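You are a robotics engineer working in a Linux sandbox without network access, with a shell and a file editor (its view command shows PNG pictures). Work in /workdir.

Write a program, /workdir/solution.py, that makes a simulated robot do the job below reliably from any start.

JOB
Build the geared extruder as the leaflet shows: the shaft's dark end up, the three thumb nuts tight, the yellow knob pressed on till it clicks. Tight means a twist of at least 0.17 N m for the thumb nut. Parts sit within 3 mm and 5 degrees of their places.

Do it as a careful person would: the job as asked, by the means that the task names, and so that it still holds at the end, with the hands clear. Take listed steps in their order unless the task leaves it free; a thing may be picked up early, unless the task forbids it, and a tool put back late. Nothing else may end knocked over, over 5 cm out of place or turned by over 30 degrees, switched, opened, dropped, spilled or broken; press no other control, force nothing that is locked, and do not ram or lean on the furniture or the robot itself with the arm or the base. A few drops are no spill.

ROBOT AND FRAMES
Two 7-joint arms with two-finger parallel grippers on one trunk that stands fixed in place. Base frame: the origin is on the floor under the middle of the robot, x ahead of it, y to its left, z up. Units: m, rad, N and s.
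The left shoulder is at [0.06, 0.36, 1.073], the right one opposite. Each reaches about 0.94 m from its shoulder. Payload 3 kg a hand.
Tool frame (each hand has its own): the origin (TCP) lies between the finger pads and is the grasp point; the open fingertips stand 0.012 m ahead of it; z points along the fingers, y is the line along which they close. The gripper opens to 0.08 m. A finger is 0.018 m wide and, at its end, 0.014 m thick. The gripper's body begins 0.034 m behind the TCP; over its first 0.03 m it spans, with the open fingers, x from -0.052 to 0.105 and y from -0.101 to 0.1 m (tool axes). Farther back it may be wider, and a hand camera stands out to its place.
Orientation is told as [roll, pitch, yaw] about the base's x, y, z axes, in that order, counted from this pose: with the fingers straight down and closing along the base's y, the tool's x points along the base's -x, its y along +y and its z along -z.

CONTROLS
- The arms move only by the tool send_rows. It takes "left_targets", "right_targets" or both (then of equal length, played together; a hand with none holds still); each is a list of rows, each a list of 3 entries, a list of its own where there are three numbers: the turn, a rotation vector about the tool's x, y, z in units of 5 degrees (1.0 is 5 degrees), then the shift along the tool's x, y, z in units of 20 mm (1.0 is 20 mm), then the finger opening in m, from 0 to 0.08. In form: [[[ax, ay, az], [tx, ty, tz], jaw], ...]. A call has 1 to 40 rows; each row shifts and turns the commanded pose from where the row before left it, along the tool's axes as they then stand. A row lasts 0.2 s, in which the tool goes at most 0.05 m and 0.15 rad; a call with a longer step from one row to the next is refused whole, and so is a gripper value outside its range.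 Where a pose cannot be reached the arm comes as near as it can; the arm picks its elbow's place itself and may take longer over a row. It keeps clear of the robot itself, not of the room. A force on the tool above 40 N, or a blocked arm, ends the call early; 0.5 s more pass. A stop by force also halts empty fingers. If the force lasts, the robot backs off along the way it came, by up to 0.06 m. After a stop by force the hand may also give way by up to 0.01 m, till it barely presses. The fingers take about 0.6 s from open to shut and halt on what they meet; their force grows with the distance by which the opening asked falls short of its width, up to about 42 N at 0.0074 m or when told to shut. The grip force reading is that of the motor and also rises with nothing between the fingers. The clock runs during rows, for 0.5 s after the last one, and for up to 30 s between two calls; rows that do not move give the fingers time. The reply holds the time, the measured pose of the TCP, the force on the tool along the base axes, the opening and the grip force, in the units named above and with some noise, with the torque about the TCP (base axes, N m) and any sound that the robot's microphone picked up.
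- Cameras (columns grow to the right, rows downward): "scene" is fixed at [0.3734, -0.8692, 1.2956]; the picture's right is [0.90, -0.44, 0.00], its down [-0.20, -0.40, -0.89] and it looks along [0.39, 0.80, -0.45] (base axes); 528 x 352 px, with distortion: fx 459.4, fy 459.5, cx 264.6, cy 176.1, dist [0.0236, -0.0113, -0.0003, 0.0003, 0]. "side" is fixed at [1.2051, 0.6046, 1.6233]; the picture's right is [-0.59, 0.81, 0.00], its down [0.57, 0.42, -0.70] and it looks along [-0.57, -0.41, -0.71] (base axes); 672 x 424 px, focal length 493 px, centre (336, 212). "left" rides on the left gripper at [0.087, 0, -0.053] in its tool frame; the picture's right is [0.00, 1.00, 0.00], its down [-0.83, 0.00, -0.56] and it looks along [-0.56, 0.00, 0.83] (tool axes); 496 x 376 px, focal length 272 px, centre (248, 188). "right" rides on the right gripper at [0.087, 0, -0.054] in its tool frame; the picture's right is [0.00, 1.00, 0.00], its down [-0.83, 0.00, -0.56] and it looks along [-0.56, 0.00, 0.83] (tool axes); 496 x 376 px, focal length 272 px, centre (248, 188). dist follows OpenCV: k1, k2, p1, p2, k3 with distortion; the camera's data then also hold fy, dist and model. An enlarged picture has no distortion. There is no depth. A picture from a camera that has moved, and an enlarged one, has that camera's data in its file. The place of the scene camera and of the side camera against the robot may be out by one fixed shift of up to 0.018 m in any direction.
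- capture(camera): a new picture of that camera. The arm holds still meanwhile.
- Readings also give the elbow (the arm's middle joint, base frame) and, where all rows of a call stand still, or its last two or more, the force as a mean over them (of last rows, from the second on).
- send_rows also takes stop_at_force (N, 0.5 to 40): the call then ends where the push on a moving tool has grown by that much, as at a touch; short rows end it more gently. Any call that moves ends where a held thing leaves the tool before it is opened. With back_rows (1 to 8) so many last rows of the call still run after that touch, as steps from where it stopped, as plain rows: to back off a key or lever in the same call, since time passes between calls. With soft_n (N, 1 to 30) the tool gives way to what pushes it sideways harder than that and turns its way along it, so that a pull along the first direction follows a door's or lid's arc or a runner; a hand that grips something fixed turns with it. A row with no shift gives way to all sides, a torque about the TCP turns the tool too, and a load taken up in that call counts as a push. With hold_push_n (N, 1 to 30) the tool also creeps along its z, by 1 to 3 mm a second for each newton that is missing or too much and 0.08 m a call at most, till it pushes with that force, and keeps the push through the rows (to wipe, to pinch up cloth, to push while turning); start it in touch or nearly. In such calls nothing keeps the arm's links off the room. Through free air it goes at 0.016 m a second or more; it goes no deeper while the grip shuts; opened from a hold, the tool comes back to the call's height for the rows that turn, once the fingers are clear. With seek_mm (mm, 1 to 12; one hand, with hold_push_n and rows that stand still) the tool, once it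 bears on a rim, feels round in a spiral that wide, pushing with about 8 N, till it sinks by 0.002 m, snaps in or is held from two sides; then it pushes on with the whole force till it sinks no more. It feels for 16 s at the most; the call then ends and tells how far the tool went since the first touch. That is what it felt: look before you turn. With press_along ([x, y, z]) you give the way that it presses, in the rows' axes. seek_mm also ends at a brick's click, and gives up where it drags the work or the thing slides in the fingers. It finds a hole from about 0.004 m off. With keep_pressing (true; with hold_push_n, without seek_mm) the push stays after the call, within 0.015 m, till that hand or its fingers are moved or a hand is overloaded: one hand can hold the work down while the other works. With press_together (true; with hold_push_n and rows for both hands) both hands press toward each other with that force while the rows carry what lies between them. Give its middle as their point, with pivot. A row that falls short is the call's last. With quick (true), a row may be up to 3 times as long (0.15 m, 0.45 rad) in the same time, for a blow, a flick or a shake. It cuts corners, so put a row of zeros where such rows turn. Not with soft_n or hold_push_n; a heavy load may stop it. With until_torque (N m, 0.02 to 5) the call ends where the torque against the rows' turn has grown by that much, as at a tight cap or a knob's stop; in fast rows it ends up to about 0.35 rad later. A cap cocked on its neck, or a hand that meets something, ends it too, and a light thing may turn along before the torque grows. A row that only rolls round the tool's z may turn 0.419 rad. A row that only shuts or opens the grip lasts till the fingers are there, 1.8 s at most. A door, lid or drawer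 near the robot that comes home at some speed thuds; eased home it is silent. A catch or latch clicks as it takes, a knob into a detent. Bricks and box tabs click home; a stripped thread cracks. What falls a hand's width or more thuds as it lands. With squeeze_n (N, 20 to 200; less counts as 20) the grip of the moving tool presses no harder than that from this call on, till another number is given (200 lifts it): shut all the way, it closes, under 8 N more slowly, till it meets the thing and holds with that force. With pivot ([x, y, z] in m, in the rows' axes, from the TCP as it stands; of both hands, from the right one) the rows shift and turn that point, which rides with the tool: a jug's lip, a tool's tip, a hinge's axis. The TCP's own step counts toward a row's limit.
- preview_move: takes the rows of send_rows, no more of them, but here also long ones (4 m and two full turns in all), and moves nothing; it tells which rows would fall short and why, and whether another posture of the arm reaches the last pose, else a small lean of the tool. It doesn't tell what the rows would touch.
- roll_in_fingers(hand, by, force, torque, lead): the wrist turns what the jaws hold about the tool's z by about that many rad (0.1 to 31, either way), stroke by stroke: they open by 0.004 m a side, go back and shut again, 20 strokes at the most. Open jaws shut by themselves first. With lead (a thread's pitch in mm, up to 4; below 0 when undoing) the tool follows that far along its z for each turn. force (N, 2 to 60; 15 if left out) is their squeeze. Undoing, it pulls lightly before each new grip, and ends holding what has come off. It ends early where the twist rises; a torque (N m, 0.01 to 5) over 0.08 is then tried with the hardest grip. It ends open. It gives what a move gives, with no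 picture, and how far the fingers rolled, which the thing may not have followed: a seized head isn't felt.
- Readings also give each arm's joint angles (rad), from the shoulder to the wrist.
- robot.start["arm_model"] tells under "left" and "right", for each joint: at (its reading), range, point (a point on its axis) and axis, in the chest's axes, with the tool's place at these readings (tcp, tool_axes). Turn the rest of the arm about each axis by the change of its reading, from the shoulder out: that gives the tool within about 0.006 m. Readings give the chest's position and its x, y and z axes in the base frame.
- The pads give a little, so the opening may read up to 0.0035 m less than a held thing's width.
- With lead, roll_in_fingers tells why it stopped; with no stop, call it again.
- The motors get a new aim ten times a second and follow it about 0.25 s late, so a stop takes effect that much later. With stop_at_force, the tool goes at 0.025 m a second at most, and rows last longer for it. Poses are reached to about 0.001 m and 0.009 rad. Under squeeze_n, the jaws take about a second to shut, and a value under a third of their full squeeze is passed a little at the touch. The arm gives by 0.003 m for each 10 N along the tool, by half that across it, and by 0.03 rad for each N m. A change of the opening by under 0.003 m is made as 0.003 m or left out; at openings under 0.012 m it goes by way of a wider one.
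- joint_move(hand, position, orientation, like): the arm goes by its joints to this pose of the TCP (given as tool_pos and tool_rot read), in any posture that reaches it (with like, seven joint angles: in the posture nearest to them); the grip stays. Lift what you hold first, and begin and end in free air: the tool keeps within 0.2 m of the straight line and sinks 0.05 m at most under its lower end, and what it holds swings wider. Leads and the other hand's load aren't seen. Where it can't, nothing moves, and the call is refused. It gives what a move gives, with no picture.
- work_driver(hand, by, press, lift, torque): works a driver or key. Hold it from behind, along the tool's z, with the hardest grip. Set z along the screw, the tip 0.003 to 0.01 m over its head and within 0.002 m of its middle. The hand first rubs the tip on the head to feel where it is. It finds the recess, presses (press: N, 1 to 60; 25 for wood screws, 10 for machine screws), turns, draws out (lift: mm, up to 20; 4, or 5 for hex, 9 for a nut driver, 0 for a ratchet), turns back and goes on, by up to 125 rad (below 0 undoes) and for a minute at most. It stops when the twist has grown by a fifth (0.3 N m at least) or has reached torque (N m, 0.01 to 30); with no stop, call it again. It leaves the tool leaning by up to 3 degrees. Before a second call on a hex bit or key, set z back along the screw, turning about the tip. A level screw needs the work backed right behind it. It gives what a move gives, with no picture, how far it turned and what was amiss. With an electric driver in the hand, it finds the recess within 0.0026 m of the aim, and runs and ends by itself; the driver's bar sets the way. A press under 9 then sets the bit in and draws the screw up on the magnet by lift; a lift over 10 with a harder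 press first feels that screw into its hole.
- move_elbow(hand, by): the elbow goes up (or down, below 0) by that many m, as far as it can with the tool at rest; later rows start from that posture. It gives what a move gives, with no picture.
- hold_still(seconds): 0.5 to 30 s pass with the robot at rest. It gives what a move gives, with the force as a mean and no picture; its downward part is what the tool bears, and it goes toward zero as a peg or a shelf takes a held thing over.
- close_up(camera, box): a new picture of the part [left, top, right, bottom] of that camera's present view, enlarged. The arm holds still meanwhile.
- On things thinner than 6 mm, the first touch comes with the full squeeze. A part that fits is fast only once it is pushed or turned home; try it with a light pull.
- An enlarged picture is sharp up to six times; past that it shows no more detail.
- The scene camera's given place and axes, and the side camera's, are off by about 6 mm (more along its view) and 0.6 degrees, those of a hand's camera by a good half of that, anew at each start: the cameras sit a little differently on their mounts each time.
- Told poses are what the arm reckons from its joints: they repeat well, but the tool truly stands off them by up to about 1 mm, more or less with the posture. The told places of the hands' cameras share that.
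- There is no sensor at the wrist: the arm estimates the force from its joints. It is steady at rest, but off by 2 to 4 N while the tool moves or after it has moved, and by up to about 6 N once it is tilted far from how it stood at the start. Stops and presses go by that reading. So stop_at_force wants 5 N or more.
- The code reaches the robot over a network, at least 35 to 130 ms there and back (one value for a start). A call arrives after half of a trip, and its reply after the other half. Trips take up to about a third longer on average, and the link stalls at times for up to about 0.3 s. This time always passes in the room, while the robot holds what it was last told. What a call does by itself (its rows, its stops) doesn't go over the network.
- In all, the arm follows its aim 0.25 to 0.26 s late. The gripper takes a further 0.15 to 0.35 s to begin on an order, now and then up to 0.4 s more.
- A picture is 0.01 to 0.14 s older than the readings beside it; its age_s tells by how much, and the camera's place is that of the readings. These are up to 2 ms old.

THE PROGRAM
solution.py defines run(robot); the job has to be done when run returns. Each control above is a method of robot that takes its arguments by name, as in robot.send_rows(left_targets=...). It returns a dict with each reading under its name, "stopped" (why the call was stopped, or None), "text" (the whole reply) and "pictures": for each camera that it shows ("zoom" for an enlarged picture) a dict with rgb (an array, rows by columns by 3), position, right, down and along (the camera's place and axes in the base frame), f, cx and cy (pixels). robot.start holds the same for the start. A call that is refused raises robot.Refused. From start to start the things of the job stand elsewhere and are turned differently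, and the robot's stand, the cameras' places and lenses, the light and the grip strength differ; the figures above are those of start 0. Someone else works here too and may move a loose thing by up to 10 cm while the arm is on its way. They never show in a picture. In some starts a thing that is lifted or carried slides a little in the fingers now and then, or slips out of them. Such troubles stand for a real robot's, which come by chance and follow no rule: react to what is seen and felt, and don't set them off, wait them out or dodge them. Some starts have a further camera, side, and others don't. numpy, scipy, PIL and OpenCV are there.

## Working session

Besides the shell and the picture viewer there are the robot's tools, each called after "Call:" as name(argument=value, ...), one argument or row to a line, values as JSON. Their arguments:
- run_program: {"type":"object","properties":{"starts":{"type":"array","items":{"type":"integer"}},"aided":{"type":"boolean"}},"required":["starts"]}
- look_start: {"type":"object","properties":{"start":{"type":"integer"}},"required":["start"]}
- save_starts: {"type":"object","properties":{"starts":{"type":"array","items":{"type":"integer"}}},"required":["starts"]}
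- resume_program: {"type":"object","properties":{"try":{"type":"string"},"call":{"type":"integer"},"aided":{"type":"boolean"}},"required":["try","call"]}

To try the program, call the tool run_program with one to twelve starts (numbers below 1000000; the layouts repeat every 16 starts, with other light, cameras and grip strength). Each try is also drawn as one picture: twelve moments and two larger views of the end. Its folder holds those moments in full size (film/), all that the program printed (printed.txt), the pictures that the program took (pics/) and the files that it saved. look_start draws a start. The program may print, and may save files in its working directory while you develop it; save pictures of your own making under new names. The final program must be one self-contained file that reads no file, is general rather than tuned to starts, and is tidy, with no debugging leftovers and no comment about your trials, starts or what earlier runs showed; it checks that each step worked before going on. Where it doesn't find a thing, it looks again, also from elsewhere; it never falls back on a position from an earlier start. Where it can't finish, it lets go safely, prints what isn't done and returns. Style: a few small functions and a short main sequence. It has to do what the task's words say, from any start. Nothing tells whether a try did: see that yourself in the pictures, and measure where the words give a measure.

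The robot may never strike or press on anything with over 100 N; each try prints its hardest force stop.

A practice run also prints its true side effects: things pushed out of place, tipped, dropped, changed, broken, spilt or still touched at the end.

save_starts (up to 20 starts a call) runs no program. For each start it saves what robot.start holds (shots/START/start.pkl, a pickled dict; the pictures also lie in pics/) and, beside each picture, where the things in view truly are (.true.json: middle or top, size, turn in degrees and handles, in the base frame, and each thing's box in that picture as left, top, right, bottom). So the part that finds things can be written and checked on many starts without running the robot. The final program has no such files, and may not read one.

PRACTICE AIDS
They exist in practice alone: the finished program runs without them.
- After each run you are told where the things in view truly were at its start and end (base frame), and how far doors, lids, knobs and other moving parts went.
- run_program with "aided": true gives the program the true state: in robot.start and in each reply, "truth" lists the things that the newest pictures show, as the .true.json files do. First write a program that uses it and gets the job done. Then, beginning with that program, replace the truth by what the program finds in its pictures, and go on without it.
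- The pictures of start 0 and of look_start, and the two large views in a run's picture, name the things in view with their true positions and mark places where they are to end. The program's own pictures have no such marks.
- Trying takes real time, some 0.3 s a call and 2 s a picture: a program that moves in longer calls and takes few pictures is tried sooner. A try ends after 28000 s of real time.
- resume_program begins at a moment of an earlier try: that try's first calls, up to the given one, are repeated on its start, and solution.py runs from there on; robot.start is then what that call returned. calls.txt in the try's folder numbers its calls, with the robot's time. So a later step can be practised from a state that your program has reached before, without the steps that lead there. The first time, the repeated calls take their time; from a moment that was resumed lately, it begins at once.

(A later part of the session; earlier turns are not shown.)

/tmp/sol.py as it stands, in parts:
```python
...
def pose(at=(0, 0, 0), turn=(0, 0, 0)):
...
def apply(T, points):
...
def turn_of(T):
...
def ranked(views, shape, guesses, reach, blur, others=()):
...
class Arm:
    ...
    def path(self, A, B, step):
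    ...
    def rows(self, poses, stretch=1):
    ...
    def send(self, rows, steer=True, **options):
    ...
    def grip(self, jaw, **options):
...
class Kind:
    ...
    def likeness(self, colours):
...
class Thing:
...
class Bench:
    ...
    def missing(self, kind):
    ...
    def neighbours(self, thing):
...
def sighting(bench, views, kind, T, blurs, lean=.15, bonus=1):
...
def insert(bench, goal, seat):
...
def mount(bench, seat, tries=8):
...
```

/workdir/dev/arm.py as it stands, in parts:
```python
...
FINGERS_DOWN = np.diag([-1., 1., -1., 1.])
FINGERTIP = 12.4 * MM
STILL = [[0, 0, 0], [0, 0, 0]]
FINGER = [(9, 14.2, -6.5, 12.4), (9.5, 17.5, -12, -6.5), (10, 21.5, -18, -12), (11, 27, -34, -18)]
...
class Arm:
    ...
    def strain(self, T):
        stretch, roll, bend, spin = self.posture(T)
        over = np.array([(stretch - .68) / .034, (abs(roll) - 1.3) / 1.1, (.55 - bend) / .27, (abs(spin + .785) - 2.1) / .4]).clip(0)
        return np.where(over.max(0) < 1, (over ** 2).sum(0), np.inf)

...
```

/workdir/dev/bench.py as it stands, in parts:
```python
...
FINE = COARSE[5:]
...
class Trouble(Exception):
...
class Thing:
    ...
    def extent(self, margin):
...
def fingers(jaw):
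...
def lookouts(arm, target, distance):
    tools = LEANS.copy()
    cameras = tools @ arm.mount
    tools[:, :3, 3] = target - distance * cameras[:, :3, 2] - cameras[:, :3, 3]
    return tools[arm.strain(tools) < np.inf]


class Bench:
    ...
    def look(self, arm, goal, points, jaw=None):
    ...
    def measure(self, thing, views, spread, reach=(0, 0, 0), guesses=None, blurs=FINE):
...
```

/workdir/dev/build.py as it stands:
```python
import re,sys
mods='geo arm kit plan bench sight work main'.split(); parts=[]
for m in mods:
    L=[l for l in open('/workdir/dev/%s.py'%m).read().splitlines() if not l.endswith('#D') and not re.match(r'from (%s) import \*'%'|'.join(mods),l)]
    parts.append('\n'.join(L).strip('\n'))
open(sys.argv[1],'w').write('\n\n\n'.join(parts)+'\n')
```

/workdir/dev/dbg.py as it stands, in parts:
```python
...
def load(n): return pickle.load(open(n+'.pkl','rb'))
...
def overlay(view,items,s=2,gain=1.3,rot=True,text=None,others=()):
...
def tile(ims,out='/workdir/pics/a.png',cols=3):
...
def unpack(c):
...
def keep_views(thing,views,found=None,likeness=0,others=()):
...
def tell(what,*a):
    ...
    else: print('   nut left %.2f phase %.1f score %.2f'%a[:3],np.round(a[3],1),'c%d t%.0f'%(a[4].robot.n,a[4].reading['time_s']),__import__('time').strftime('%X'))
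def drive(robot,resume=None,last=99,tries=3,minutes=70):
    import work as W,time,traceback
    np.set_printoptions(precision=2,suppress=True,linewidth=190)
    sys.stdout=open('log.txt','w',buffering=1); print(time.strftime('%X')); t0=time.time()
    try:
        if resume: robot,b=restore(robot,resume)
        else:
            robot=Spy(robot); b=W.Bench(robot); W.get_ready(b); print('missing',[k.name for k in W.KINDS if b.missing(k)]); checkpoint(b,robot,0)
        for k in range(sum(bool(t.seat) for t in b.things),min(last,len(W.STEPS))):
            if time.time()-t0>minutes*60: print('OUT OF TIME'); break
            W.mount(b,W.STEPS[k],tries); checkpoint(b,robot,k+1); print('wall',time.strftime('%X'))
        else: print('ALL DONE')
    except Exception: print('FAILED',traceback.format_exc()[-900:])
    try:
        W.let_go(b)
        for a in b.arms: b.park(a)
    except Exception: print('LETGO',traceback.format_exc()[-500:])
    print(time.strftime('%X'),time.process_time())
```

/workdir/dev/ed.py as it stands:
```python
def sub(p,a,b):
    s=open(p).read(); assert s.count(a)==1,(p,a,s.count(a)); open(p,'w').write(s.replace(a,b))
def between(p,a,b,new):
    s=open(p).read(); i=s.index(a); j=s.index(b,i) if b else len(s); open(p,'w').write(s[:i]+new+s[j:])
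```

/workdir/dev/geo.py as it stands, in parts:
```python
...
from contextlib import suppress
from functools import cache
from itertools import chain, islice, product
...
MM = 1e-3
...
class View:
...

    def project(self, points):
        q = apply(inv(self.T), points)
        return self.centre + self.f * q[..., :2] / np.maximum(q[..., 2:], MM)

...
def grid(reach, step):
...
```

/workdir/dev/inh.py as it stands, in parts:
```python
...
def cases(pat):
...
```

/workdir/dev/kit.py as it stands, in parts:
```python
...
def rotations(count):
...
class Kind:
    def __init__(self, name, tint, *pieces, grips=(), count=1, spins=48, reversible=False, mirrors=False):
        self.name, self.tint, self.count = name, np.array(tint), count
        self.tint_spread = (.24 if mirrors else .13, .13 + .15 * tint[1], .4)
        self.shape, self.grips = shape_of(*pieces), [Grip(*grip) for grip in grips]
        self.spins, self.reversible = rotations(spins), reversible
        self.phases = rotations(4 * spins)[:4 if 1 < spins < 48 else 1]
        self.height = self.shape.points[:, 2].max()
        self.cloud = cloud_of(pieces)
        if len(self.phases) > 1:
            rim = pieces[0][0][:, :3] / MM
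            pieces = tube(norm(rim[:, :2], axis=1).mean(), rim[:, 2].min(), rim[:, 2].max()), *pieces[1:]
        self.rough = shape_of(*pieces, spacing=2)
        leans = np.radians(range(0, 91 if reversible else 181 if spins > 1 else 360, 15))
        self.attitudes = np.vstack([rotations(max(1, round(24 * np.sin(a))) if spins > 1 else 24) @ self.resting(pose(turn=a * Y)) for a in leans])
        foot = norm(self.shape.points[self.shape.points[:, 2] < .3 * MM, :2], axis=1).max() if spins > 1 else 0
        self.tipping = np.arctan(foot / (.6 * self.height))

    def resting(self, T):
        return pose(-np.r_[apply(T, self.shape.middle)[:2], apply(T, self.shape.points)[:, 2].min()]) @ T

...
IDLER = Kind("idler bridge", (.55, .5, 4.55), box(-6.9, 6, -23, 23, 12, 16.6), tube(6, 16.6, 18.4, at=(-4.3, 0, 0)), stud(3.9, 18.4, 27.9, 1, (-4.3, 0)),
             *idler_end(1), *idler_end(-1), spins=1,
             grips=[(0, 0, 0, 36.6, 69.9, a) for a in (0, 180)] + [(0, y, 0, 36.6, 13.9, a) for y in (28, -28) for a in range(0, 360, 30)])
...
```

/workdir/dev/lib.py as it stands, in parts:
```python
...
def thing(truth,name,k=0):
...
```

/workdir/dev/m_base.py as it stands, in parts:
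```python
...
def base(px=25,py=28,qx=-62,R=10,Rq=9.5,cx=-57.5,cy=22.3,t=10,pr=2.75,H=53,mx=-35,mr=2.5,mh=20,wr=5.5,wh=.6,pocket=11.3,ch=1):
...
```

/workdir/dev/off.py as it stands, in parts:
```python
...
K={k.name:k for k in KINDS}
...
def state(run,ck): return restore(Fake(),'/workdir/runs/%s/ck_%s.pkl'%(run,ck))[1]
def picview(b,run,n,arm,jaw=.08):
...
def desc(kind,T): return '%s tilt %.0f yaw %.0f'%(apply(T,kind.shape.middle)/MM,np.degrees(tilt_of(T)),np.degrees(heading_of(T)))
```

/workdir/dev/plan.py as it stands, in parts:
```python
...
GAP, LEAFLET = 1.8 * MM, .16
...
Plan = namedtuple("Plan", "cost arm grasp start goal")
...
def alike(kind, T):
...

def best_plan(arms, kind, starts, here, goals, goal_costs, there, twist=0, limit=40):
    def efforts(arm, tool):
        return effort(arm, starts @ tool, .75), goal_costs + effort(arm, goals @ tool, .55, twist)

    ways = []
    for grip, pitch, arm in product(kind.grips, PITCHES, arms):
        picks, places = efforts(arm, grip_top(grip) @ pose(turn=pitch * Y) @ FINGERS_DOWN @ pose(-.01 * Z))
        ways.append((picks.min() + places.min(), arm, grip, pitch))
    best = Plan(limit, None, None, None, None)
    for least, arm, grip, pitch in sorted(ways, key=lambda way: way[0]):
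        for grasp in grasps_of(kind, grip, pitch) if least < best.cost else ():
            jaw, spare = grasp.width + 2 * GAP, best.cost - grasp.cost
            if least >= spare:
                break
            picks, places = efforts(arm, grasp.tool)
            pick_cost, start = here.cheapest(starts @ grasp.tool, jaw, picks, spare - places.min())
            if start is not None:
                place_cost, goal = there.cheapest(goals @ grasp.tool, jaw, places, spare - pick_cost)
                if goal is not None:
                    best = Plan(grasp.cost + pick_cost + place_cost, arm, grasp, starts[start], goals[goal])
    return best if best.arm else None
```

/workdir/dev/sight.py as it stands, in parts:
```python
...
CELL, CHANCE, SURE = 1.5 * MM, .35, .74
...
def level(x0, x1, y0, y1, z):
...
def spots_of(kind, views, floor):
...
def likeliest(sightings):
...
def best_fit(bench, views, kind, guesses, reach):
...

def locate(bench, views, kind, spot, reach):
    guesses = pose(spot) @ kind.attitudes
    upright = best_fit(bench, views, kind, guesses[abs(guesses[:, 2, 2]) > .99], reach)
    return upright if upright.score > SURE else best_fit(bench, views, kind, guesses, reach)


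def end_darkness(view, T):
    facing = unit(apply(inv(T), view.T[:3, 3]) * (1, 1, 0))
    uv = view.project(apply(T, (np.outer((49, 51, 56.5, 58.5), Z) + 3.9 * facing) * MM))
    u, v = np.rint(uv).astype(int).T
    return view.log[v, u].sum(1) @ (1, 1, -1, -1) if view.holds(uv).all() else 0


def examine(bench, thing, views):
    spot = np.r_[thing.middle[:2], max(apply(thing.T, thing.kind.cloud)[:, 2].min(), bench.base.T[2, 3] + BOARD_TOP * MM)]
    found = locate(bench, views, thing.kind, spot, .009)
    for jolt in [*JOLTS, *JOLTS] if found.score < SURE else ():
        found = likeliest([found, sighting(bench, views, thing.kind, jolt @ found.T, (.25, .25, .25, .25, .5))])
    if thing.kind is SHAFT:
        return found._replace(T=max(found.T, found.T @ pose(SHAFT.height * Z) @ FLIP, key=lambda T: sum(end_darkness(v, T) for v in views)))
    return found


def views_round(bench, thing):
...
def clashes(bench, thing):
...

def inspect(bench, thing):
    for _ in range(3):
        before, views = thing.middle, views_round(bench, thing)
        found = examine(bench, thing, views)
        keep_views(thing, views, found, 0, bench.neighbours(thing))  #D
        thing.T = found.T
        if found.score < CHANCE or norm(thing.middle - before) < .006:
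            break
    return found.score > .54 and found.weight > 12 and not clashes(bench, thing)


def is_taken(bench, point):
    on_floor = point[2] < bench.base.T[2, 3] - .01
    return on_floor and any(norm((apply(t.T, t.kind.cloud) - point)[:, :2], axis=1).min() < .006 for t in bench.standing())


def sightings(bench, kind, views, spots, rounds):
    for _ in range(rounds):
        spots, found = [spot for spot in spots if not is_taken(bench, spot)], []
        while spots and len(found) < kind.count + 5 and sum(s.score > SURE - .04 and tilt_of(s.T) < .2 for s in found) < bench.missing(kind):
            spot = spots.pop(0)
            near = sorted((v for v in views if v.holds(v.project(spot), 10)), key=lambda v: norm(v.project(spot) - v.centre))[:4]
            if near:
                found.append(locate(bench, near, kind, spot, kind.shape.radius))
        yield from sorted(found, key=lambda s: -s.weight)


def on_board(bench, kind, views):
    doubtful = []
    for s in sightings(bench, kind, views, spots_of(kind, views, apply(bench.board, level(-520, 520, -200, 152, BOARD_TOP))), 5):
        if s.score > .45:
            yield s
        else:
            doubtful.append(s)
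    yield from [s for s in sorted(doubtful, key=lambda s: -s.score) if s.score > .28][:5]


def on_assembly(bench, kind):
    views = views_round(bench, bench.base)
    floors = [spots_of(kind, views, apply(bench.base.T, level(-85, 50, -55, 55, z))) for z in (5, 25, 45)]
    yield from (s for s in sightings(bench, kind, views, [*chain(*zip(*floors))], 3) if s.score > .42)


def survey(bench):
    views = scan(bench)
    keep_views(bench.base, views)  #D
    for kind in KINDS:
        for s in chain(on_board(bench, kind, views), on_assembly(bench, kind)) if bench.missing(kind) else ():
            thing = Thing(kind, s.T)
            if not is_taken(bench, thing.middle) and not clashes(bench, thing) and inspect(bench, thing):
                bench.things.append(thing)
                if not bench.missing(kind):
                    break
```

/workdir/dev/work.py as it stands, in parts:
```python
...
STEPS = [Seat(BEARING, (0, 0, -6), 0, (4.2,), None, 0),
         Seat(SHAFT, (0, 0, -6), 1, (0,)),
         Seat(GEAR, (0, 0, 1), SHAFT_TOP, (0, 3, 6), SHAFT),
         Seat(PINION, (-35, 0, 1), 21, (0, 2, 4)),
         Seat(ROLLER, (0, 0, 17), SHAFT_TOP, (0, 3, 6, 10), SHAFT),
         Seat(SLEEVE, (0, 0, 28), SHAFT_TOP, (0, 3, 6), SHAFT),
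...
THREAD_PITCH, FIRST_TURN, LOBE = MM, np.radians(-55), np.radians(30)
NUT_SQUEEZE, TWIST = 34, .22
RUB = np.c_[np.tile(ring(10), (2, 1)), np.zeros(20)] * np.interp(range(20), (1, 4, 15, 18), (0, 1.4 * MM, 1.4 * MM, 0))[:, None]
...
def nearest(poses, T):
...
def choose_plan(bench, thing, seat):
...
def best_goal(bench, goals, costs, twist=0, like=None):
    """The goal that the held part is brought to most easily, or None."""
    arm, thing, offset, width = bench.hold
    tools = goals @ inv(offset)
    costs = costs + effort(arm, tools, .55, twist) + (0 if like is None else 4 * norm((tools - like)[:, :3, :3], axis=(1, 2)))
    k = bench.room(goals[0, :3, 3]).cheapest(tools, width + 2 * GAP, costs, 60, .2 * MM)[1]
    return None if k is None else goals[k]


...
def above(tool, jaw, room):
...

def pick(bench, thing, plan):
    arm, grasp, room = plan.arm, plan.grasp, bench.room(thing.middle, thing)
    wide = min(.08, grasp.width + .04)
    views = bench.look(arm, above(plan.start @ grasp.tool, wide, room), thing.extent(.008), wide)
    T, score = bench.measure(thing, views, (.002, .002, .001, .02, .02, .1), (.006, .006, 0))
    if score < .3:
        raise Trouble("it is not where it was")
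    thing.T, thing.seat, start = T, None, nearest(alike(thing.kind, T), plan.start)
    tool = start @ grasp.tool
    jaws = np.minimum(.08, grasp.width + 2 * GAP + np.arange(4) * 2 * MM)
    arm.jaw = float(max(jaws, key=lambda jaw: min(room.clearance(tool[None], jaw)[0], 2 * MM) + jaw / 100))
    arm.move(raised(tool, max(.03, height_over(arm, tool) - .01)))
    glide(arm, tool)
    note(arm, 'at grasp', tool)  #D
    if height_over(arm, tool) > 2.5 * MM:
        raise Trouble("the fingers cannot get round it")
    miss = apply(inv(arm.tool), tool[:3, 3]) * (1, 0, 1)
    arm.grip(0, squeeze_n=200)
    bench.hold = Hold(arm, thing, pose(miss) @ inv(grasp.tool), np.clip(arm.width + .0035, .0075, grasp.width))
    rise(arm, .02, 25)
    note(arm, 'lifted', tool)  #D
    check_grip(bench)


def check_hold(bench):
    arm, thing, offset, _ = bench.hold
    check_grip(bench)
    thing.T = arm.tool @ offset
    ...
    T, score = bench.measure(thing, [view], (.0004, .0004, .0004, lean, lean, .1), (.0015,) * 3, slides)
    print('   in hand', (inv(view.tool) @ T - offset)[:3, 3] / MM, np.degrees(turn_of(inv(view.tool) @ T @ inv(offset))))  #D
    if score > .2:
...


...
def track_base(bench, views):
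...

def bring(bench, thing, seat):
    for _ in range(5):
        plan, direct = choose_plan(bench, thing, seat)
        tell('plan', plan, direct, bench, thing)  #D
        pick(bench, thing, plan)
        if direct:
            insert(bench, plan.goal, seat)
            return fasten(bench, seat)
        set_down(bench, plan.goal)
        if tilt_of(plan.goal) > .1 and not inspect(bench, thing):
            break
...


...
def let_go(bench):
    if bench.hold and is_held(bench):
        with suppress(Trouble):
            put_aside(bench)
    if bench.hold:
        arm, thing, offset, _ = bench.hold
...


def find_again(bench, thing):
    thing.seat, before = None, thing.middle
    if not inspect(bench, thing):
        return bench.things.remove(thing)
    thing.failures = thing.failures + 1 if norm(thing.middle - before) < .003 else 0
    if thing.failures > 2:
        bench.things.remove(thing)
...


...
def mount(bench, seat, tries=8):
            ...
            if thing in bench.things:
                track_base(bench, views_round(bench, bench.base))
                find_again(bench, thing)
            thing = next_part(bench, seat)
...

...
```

```bash
cd /workdir/dev; cp -r /workdir/dev /workdir/dev_bak_040; python3 - <<'E'
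from ed import *
# attitudes in tiers
between('kit.py',"        leans = np.radians(range(0, 91","        foot = norm(",'''        leans = np.radians(range(0, 91 if reversible else 181 if spins > 1 else 360, 15))
        tipped = np.vstack([rotations(max(1, round(24 * np.sin(a))) if spins > 1 else 24) @ self.resting(pose(turn=a * Y)) for a in leans])
        self.attitudes = [tipped[abs(tipped[:, 2, 2]) > .99], tipped]
        if spins == 1:
            askew = product(np.radians((16, -16, 34, -34, 55, -55, 78, -78)), np.radians(range(0, 360, 20)))
            self.attitudes.append(np.vstack([rotations(round(20 * np.cos(a))) @ self.resting(pose(turn=a * X) @ pose(turn=b * Y)) for a, b in askew]))
''')
between('sight.py',"def locate(","def end_darkness",'''def locate(bench, views, kind, spot, reach):
    found = []
    for attitudes, enough in zip(kind.attitudes, (SURE, .55, 0)):
        found.append(best_fit(bench, views, kind, pose(spot) @ attitudes, reach))
        if found[-1].score > enough:
            break
    return likeliest(found)


''')
between('sight.py',"def inspect(","def is_taken",'''def inspect(bench, thing):
    """Look at a part from three sides. Afterwards it is among the bench's things only if it is there."""
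    bench.things, thing.seat = [t for t in bench.things if t is not thing], None
    for _ in range(3):
        before, views = thing.middle, views_round(bench, thing)
        found = examine(bench, thing, views)
        keep_views(thing, views, found, 0, bench.neighbours(thing))  #D
        thing.T = found.T
        if found.score < CHANCE or norm(thing.middle - before) < .006:
            break
    if found.score > .54 and found.weight > 12 and not clashes(bench, thing):
        bench.things.append(thing)
    return thing in bench.things


''')
sub('sight.py','''and inspect(bench, thing):
                bench.things.append(thing)
                if not bench.missing(kind):
                    break''','''and inspect(bench, thing) and not bench.missing(kind):
                break''')
sub('work.py','''    thing.seat, before = None, thing.middle
    if not inspect(bench, thing):
        return bench.things.remove(thing)
    thing.failures = thing.failures + 1 if norm(thing.middle - before) < .003 else 0
''','''    thing.seat, before = None, thing.middle
    track_base(bench, views_round(bench, bench.base))
    unmoved = inspect(bench, thing) and norm(thing.middle - before) < .003
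    thing.failures = thing.failures + 1 if unmoved else 0
''')
sub('work.py','''                track_base(bench, views_round(bench, bench.base))
                find_again''','''                find_again''')
sub('work.py',"NUT_SQUEEZE, TWIST = 34, .22","NUT_SQUEEZE = 34")
E
cat > t_asm.py <<'E'
from off import *
run='040_start93'; b=state(run,7); views=[picview(b,run,n,b.arms[0]) for n in (633,636,638)]
b.things=[t for t in b.things if t.kind is not IDLER]; track_base(b,views)
print([len(a) for a in IDLER.attitudes])
S_.views_round=lambda *a:views
t=time.time()
floors = [spots_of(IDLER, views, apply(b.base.T, level(-85, 50, -55, 55, z))) for z in (5, 25, 45)]
print(np.array([*chain(*zip(*floors))])[:8]/MM)
for s in sightings(b, IDLER, views, [*chain(*zip(*floors))], 1): print('%.0f %.2f'%s[:2],desc(IDLER,s.T))
print(time.time()-t)
E
python3 t_asm.py
```

```text
[48, 576, 1836]
[[810.76  45.9  801.64]
 [791.34  45.95 821.72]
 [774.93  45.99 841.79]
 [738.9   92.61 801.96]
 [739.06 119.6  821.96]
 [848.25 -14.22 841.47]]
-0 0.00 [752.93  52.02 821.39] tilt 175 yaw 164
-0 0.00 [830.52 -14.66 877.99] tilt 127 yaw -52
-0 0.00 [750.05  53.44 828.53] tilt 2 yaw 152
-0 0.00 [738.81  74.74 835.83] tilt 107 yaw -45
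-2 0.00 [743.66  58.13 853.7 ] tilt 1 yaw 167
-7 0.00 [836.97  53.36 816.69] tilt 140 yaw -158
133.22029757499695
```

```bash
cd /workdir/dev; cat > t_asm2.py <<'E'
from off import *
run='040_start93'; b=state(run,7); views=[picview(b,run,n,b.arms[0]) for n in (633,636,638)]
b.things=[t for t in b.things if t.kind is not IDLER]; track_base(b,views)
G=[pose((.815,.039,.814),np.radians(y)*Z)@pose(turn=np.radians(p)*Y)@pose(turn=np.radians(r)*X)@pose(-IDLER.shape.middle) for y in (-23,-17,-11) for p in (-12,-6,0) for r in (-20,-15)]
oth=b.neighbours(Thing(IDLER,G[0]))
R=ranked(views,IDLER.shape,G,(.004,)*3,1*MM,oth)
s=likeliest([sighting(b,views,IDLER,T,FINE) for _,T in R[:4]])
print(s.weight,s.score,desc(IDLER,s.T),np.degrees(Rotation.from_matrix(s.T[:3,:3]).as_euler('xyz')), apply(s.T,IDLER.cloud)[:,2].min(), IDLER.shape.radius)
np.save('/tmp/idl93.npy',s.T)
ims=[overlay(v,[(IDLER.shape,s.T)],s=1,gain=2,others=oth) for v in views]
ims+=[np.repeat((255*IDLER.likeness(v.log)**.5).astype('u1')[::-1,::-1,None],3,2) for v in views]
tile(ims)
for blur in (3.8,2.5,1.8):
    print(blur,'true',ranked(views,IDLER.rough,[s.T],(.004,)*3,blur*MM)[0][0])
    R=ranked(views,IDLER.rough,pose((.81,.046,.8))@IDLER.attitudes[2],(.03,.03,.0105),blur*MM)
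    d=[np.degrees(norm(turn_of(T@inv(s.T)))) for _,T in R]
    print([round(float(x),1) for x,_ in R[:5]],[(int(k),round(d[k]),round(float(R[k][0]),1),round(norm((R[k][1]-s.T)[:3,3])/MM)) for k in np.argsort(d)[:4]])
E
python3 t_asm2.py
```

```text
191.19444924830697 0.7335745975574983 [814.2   38.4  813.01] tilt 18 yaw -17 [-16.95  -7.05 -16.88] 0.786399265015989 0.041881987662031356
3.8 true 8.507265929382568
[11.6, 10.9, 10.8, 10.6, 10.2] [(355, 7, 6.4, 25), (345, 13, 6.4, 7), (699, 18, 5.6, 29), (1353, 19, 4.5, 31)]
2.5 true 12.132301838447113
[13.2, 11.9, 11.8, 11.2, 11.0] [(107, 7, 8.2, 10), (63, 13, 8.7, 5), (581, 18, 6.2, 25), (1304, 19, 5.0, 37)]
1.8 true 16.75242659718162
[12.3, 11.9, 11.0, 10.8, 10.6] [(52, 7, 8.6, 9), (4, 13, 10.6, 5), (755, 18, 5.7, 39), (1294, 19, 4.9, 22)]
```

View /workdir/pics/a.png

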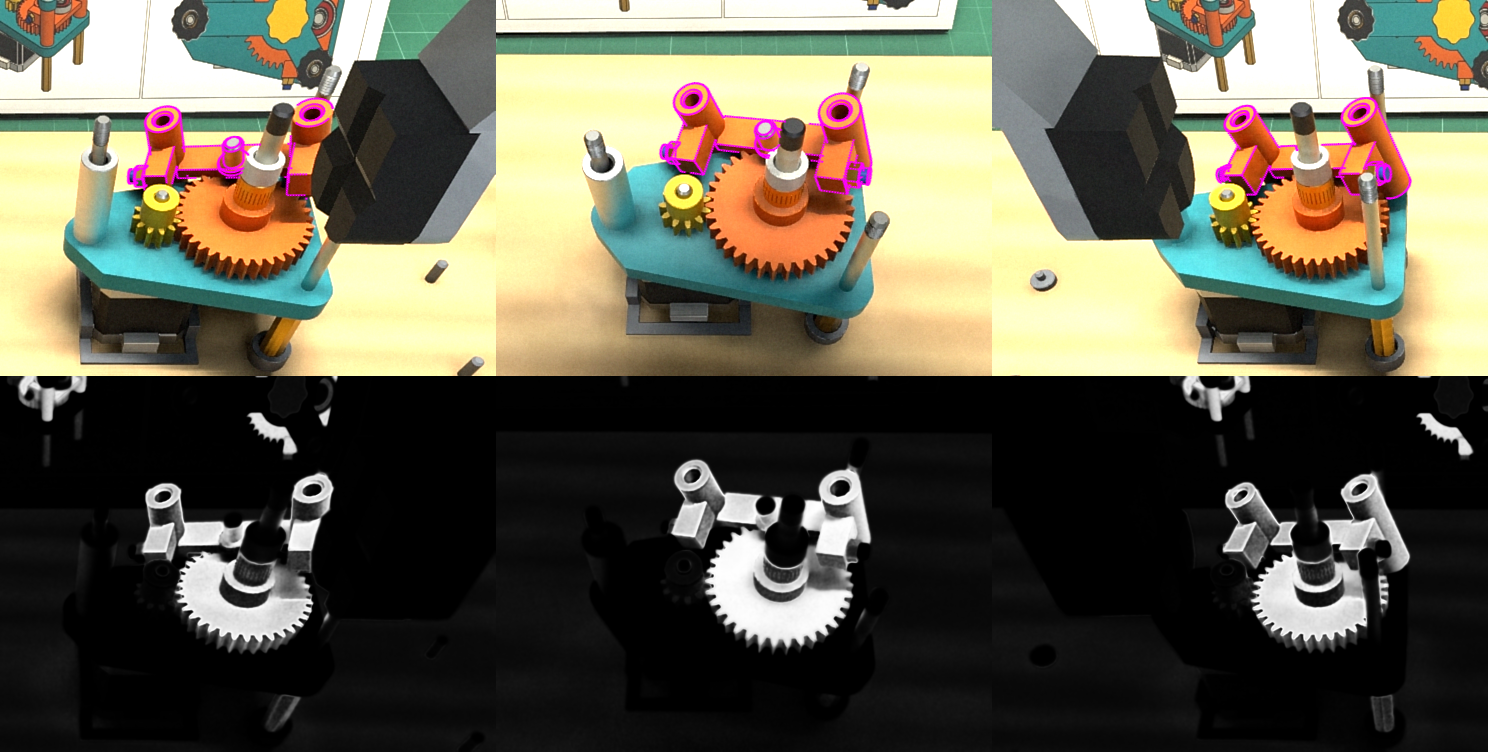

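```bash
cd /workdir/dev; cat > t_asm3.py <<'E'
from off import *
from copy import copy
run='040_start93'; b=state(run,7); views=[picview(b,run,n,b.arms[0]) for n in (633,636,638)]
b.things=[t for t in b.things if t.kind is not IDLER]; track_base(b,views)
Tt=np.load('/tmp/idl93.npy')
def tint(v,mode):
    w=copy(v); w.grains={}; m=IDLER.likeness(v.log)[...,None].astype('f4')**.5
    if mode==0: w.log=np.repeat(m,3,2)*.3
    if mode==1: w.log=m*(v.log-v.log.mean((0,1))+2)*.3
    if mode==2: w.log=np.repeat(m,3,2)*.12
    return w
A=np.vstack(IDLER.attitudes[1:])
for mode in (0,1,2):
  vs=[tint(v,mode) for v in views]
  for blur in (3.5,2.5):
    print(mode,blur,'true',ranked(vs,IDLER.rough,[Tt],(.004,)*3,blur*MM)[0][0])
    R=ranked(vs,IDLER.rough,pose((.81,.046,.8))@A,(.03,.03,.0105),blur*MM)
    d=[np.degrees(norm(turn_of(T@inv(Tt)))) for _,T in R]
    print([round(float(x),1) for x,_ in R[:5]],[(int(k),round(d[k]),round(float(R[k][0]),1),round(norm((R[k][1]-Tt)[:3,3])/MM)) for k in np.argsort(d)[:4]])
E
time python3 t_asm3.py
```

```text
0 3.5 true 9.182860060636486
[8.5, 8.3, 8.2, 8.1, 8.1] [(68, 7, 6.6, 7), (4, 13, 8.1, 5), (2208, 18, 3.5, 29), (548, 19, 5.3, 30)]
0 2.5 true 12.071585262335365
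[9.8, 8.4, 8.0, 7.5, 7.5] [(6, 7, 7.3, 8), (0, 13, 9.8, 5), (2005, 18, 3.7, 5), (615, 19, 4.9, 28)]
1 3.5 true 10.14607991990377
[10.2, 10.2, 9.6, 9.5, 9.4] [(127, 7, 7.3, 7), (3, 13, 9.5, 5), (2170, 18, 4.3, 19), (527, 19, 6.2, 30)]
1 2.5 true 13.576908564200505
[12.0, 9.5, 9.2, 9.1, 9.0] [(27, 7, 8.1, 7), (0, 13, 12.0, 5), (1955, 18, 4.4, 35), (516, 19, 5.9, 30)]
2 3.5 true 5.4404559183373875
[5.2, 5.0, 5.0, 4.8, 4.7] [(85, 7, 3.8, 7), (11, 13, 4.4, 5), (2305, 18, 1.9, 29), (658, 19, 3.0, 30)]
2 2.5 true 7.464354127939772
[5.4, 5.1, 4.9, 4.4, 4.3] [(7, 7, 4.3, 8), (0, 13, 5.4, 5), (1853, 18, 2.3, 5), (661, 19, 2.9, 28)]
real	2m2.424s
user	2m1.341s
sys	0m0.073s
```

```bash
cd /workdir/dev; python3 - <<'E'
from ed import *
between('kit.py',"        tipped = np.vstack(","        foot = norm(",'''        self.attitudes = np.vstack([rotations(max(1, round(24 * np.sin(a))) if spins > 1 else 24) @ self.resting(pose(turn=a * Y)) for a in leans])
        askew = product(np.radians((16, -16, 34, -34, 55, -55, 78, -78)), np.radians(range(0, 360, 20))) if spins == 1 else ()
        self.tumbles = np.vstack([self.attitudes, *[rotations(round(20 * np.cos(a))) @ self.resting(pose(turn=a * X) @ pose(turn=b * Y)) for a, b in askew]])
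''')
between('sight.py',"def locate(","def end_darkness",'''def locate(bench, views, kind, spot, reach):
    guesses = pose(spot) @ kind.attitudes
    upright = best_fit(bench, views, kind, guesses[abs(guesses[:, 2, 2]) > .99], reach)
    return upright if upright.score > SURE else likeliest([upright, best_fit(bench, views, kind, guesses, reach)])


def hunt(bench, views, kind, spot, reach):
    """Search by colour through all attitudes, for a part that lies askew among others."""
    tinted = [view.tinted(kind.likeness) for view in views[:3]]
    rough = ranked(tinted, kind.rough, pose(spot) @ kind.tumbles, (reach, reach, .0105), max(MM, kind.shape.radius / 16))
    wobbles = [pose(kind.shape.middle, turn) @ pose(-kind.shape.middle) for turn in grid((.13, .13, .13), .13)]
    return best_fit(bench, views, kind, [ranked(views[:3], kind.rough, T @ wobbles, (.006, .006, .006), 1.5 * MM)[0][1] for _, T in rough[:25]], .003)


def seek(*where):
    found = locate(*where)
    return found if found.score > .6 else likeliest([found, hunt(*where)])


''')
sub('sight.py',"found = locate(bench, views, thing.kind, spot, .009)","found = seek(bench, views, thing.kind, spot, .009)")
sub('sight.py',"def sightings(bench, kind, views, spots, rounds):","def sightings(bench, kind, views, spots, rounds, search):")
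sub('sight.py',"found.append(locate(bench, near,","found.append(search(bench, near,")
sub('sight.py',"BOARD_TOP))), 5):","BOARD_TOP))), 5, locate):")
sub('sight.py',"[*chain(*zip(*floors))], 3)","[*chain(*zip(*floors))], 3, seek)")
sub('geo.py',"    def project(self, points):",'''    def tinted(self, likeness):
        view = copy(self)
        view.log, view.grains = np.sqrt(likeness(self.log), dtype=np.float32)[..., None] * np.float32((.3, .3, .3)), {}
        return view

    def project(self, points):''')
sub('geo.py',"from functools import cache","from copy import copy\nfrom functools import cache")
E
sed -i 's/, 1): print/, 1, seek): print/; s/^print(\[len.*//' t_asm.py; python3 t_asm.py
```

```text
[[810.76  45.9  801.64]
 [791.34  45.95 821.72]
 [774.93  45.99 841.79]
 [738.9   92.61 801.96]
 [739.06 119.6  821.96]
 [848.25 -14.22 841.47]]
216 0.78 [814.18  38.4  813.02] tilt 18 yaw -17
-0 0.00 [752.93  52.02 821.39] tilt 175 yaw 164
-0 0.00 [750.05  53.44 828.53] tilt 2 yaw 152
-0 0.00 [834.81 -14.78 859.41] tilt 45 yaw -179
-0 0.00 [738.81  74.74 835.83] tilt 107 yaw -45
-2 0.00 [743.66  58.13 853.7 ] tilt 1 yaw 167
218.44721126556396
```

```bash
cd /workdir/dev; python3 - <<'E'
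from ed import *
sub('arm.py',"        return np.where(over.max(0) < 1, (over ** 2).sum(0), np.inf)","        return (over ** 2).sum(0) + np.select([over.max(0) < 1, over.max(0) < 1.1], [0, LAST_RESORT], np.inf)")
sub('arm.py',"FINGERTIP = 12.4 * MM\n","FINGERTIP, LAST_RESORT = 12.4 * MM, 40\n")
sub('bench.py',"arm.strain(tools) < np.inf","arm.strain(tools) < LAST_RESORT")
sub('plan.py',"there, twist=0, limit=40):","there, twist=0):")
sub('plan.py',"best = Plan(limit, None","best = Plan(LAST_RESORT, None")
sub('work.py',"width + 2 * GAP, costs, 60, .2 * MM)[1]","width + 2 * GAP, costs, 2 * LAST_RESORT, -.8 * MM)[1]")
between('work.py',"def pick(","    jaws = np.minimum",'''def size_up(bench, thing, plan):
    """Bring the open hand over a part and return the plan with the part's pose as it is seen from there."""
    wide, room = min(.08, plan.grasp.width + .04), bench.room(thing.middle, thing)
    views = bench.look(plan.arm, above(plan.start @ plan.grasp.tool, wide, room), thing.extent(.008), wide)
    T, score = bench.measure(thing, views, (.002, .002, .001, .02, .02, .1), (.006, .006, 0))
    if score < .3:
        raise Trouble("it is not where it was")
    thing.T, thing.seat = T, None
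    return plan._replace(start=nearest(alike(thing.kind, T), plan.start))


def pick(bench, thing, plan):
    arm, grasp, room = plan.arm, plan.grasp, bench.room(thing.middle, thing)
    tool = plan.start @ grasp.tool
''')
between('work.py',"def bring(","        if direct:\n            insert",'''def bring(bench, thing, seat):
    for _ in range(6):
        plan, direct = choose_plan(bench, thing, seat)
        tell('plan', plan, direct, bench, thing)  #D
        expected, plan = plan.start, size_up(bench, thing, plan)
        if norm((plan.start - expected)[:3, 2]) > .12:
            continue
        pick(bench, thing, plan)
''')
sub('work.py','''    print('   in hand',''','''    if score < .4:
        slips = [view.tool @ pose((x, 0, z), 40 * swing * Y) @ offset for x, z, swing in grid((.01, .012, .008), .002)]
        slipped, evidence = bench.measure(thing, [view], (.002, .03), guesses=slips)
        T, score = (slipped, evidence) if evidence > max(.45, 1.5 * score) else (T, score)
    print('   in hand',''')
sub('work.py','''    track_base(bench, views_round(bench, bench.base))
    unmoved''','''    with suppress(Trouble):
        track_base(bench, views_round(bench, bench.base))
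    unmoved''')
E
cat > t_inh2.py <<'E'
from off import *
from inh import cases
W={'bearing':20.5,'shaft':6.3,'large gear':18,'pinion':12.4,'brass roller':12.3,'nylon sleeve':12.3,'long spacer':12.5,'thumb nut':22.8,'knob':24.5,'cover':16.8,'idler bridge':68.7}
b=state('040_start86',7); b.things=[]
for p,s,d,r in cases('040*'):
    if s>.36: continue
    c=load(p); kind=K[c['kind']]; t0=time.time()
    v=unpack(c['views'][0]); v.blockers=[(fingers(W[kind.name]*MM),v.tool)]
    t=Thing(kind,c['T0']); offset=inv(v.tool)@t.T; b.neighbours=lambda t:[]
    slips = [v.tool @ pose((x, 0, z), 40 * swing * Y) @ offset for x, z, swing in grid((.01, .012, .008), .002)]
    T,sc=b.measure(t,[v],(.002,.03),guesses=slips)
    print(p.split('start')[1],s,d,'| %.2f'%sc,(inv(v.tool)@T-offset)[:3,3]/MM,np.degrees(turn_of(inv(v.tool)@T@inv(offset))),len(slips),'%.0fs'%(time.time()-t0))
b=state('040_start93',7); t=next(t for t in b.things if t.kind is IDLER); t.T=np.load('/tmp/idl93.npy')
plan,direct=choose_plan(b,t,STEPS[7]); tell('plan',plan,direct,b,t)
E
python3 t_inh2.py; grep -c "" /dev/null; grep "^The .*\(left the tool\|not in the fingers\|not where it was\)" ../runs/03[3-9]*/log.txt ../runs/040*/log.txt | grep -v "base is" | cut -c1-120
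```

```text
103/f062_sleeve 0.35 [-0.37 -0.14 -0.49] | 0.36 [-0.79 -0.43  0.29] [ 0.41  2.14 -0.12] 1287 1s
104/f062_sleeve 0.19 [ 4.47 -0.09  8.11] | 0.43 [ 0.2   0.21 -0.48] [ 0.2   2.74 -0.1 ] 1287 1s
108/f045_gear 0.33 [-0.06 -0.26 -0.42] | 0.59 [ 1.09 -0.04 -1.26] [0.02 0.17 0.2 ] 1287 10s
108/f164_nut 0.28 [-0.48 -0.09 -1.02] | 0.26 [-0.7   0.62 -0.71] [ -6.76   9.41 -13.14] 1287 4s
86/f065_sleeve 0.31 [-0.09  0.02 -0.07] | 0.46 [-0.32  0.3   0.17] [-0.39  0.82  0.1 ] 1287 1s
86/f075_bridge 0.18 [0.48 0.23 0.46] | 0.73 [ 4.3   0.28 11.01] [ 1.09  9.29 -0.69] 1287 5s
90/f169_nut 0.29 [-0.05  0.02  0.07] | 0.31 [-0.57  0.05  0.48] [-0.    0.06  0.6 ] 1287 4s
91/f070_sleeve 0.33 [0.12 0.14 0.13] | 0.46 [0.38 1.08 0.58] [-0.67  3.53  0.29] 1287 1s
97/f103_nut 0.31 [-0.18 -0.14 -0.16] | 0.33 [-0.45 -0.21  0.06] [ 0.25  0.12 -0.08] 1287 4s
97/f147_nut 0.35 [ 0.01 -0.12  0.09] | 0.35 [-0.24 -0.12  0.33] [-0.17  0.32 -0.29] 1287 4s
99/f062_sleeve 0.33 [-0.18  0.06 -0.18] | 0.63 [-0.75  0.27  0.15] [ 0.17  1.07 -0.01] 1287 1s
99/f170_nut 0.36 [-0.06  0.23  0.08] | 0.38 [-0.8   0.18  0.65] [ 0.28 -0.03  1.3 ] 1287 4s
idler bridge direct left cost 5.5 g 3.0 tilt 18>0 lean 7>16 w14 tcp [-0.  24.6 42.7] z 0.0 closing -0 post [0.71, -0.01, 1.02, -1.51] [0.7, 0.16, 0.83, -2.6] call 468 cpu 40
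0
../runs/033_start64/log.txt:The nylon sleeve: stopped in row 10 (left hand): the held thing left the tool; the commanded
../runs/033_start64/log.txt:The nylon sleeve: it is not where it was.
../runs/033_start74/log.txt:The long spacer: stopped in row 8 (right hand): the held thing left the tool; the commanded 
../runs/037_start80/log.txt:The idler bridge: it is not in the fingers.
../runs/037_start82/log.txt:The bearing: it is not in the fingers.
../runs/037_start82/log.txt:The bearing: it is not in the fingers.
../runs/037_start82/log.txt:The bearing: it is not in the fingers.
../runs/037_start82/log.txt:The bearing: it is not in the fingers.
../runs/037_start82/log.txt:The bearing: it is not in the fingers.
../runs/037_start82/log.txt:The bearing: it is not in the fingers.
../runs/037_start83/log.txt:The thumb nut: it is not in the fingers.
../runs/037_start84/log.txt:The shaft: stopped in row 16 (left hand): the held thing left the tool; the commanded pose i
../runs/037_start85/log.txt:The pinion: it is not where it was.
../runs/037_start85/log.txt:The pinion: it is not where it was.
../runs/037_start85/log.txt:The pinion: it is not where it was.
../runs/037_start85/log.txt:The pinion: it is not where it was.
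../runs/037_start85/log.txt:The pinion: it is not where it was.
../runs/037_start85/log.txt:The pinion: it is not where it was.
../runs/037_start90/log.txt:The bearing: stopped in row 16 (left hand): the held thing left the tool; the commanded pose
../runs/037_start93/log.txt:The pinion: stopped in row 21 (right hand): the held thing left the tool; the commanded pose
../runs/037_start93/log.txt:The long spacer: stopped in row 8 (left hand): the held thing left the tool; the commanded p
../runs/037_start94/log.txt:The idler bridge: it is not in the fingers.
../runs/037_start94/log.txt:The thumb nut: it is not where it was.
../runs/037_start95/log.txt:The bearing: it is not in the fingers.
../runs/040_start108/log.txt:The pinion: it is not in the fingers.
../runs/040_start90/log.txt:The pinion: stopped in row 8 (left hand): the held thing left the tool; the commanded pose i
../runs/040_start90/log.txt:The bearing: stopped in row 21 (left hand): the held thing left the tool; the commanded pose
../runs/040_start90/log.txt:The cover: stopped in row 4 (right hand): the held thing left the tool; the commanded pose i
../runs/040_start93/log.txt:The idler bridge: stopped in row 8 (left hand): the held thing left the tool; the commanded 
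../runs/040_start95/log.txt:The pinion: stopped in row 32 (right hand): the held thing left the tool; the commanded pose
../runs/040_start95/log.txt:The brass roller: stopped in row 6 (left hand): the held thing left the tool; the commanded 
../runs/040_start95/log.txt:The brass roller: it is not in the fingers.
../runs/040_start95/log.txt:The cover: stopped in row 7 (right hand): the held thing left the tool; the commanded pose i
```

```bash
cd /workdir/dev; python3 - <<'E'
from ed import *
sub('work.py',"        T, score = (slipped, evidence) if evidence > max(.45, 1.5 * score) else (T, score)\n","        if evidence > max(.35, 1.4 * score) and norm(apply(slipped, thing.kind.cloud) - apply(T, thing.kind.cloud), axis=1).mean() > .0025:\n            T, score = slipped, evidence\n")
sub('dbg.py',"def drive(robot,resume=None,last=99,tries=3,minutes=70):",'''def droppy(b,steps,rng):
    """practice only: let the held part fall in mid flight, once in each of these steps"""
    import work as W
    fly=b.fly; todo={k:rng.choice([0,0,1]) for k in steps}
    def f(arm,goal,jaw=None):
        k=b.step
        if not b.hold or k not in todo: return fly(arm,goal,jaw)
        if todo[k]: todo[k]-=1; return fly(arm,goal,jaw)
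        del todo[k]; send=arm.send
        def s(rows,**o):
            n=min(int(rng.uniform(.3,1)*len(rows)),max(0,len(rows)-4)); w=min(.08,arm.width+.012)
            send(rows[:n]+[r[:2]+[w] for r in rows[n:n+3]],**o); arm.send=send; arm.grip(0)
            print('SABOTAGE',b.hold.thing.kind.name,np.round((np.linalg.inv(b.base.T)@arm.tool)[:3,3]*1e3)); return 'dropped on purpose'
        arm.send=s; fly(arm,goal,jaw)
    b.fly=f
def drive(robot,resume=None,last=99,tries=3,minutes=70,drops=0):''')
sub('dbg.py',"        for k in range(sum(bool(t.seat)","        if drops:\n            rng=np.random.default_rng(int(os.getcwd().split('start')[-1])); droppy(b,rng.choice(15,drops,replace=False),rng)\n        for k in range(sum(bool(t.seat)")
sub('dbg.py',"            W.mount(b,W.STEPS[k],tries);","            b.step=k; W.mount(b,W.STEPS[k],tries);")
E
cat > /workdir/solution.py <<'E'
import sys; sys.path.insert(0,'/workdir/dev')
from dbg import drive
def run(robot):
    drive(robot, tries=8, minutes=150, drops=4)
E
python3 build.py /tmp/sol.py; cd /tmp; time python3 -c "import sol"; python3 -m pyflakes sol.py 2>&1 | head
```

```text
python3.13: No module named pyflakes
real	0m0.643s
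user	0m0.754s
sys	0m0.071s
```

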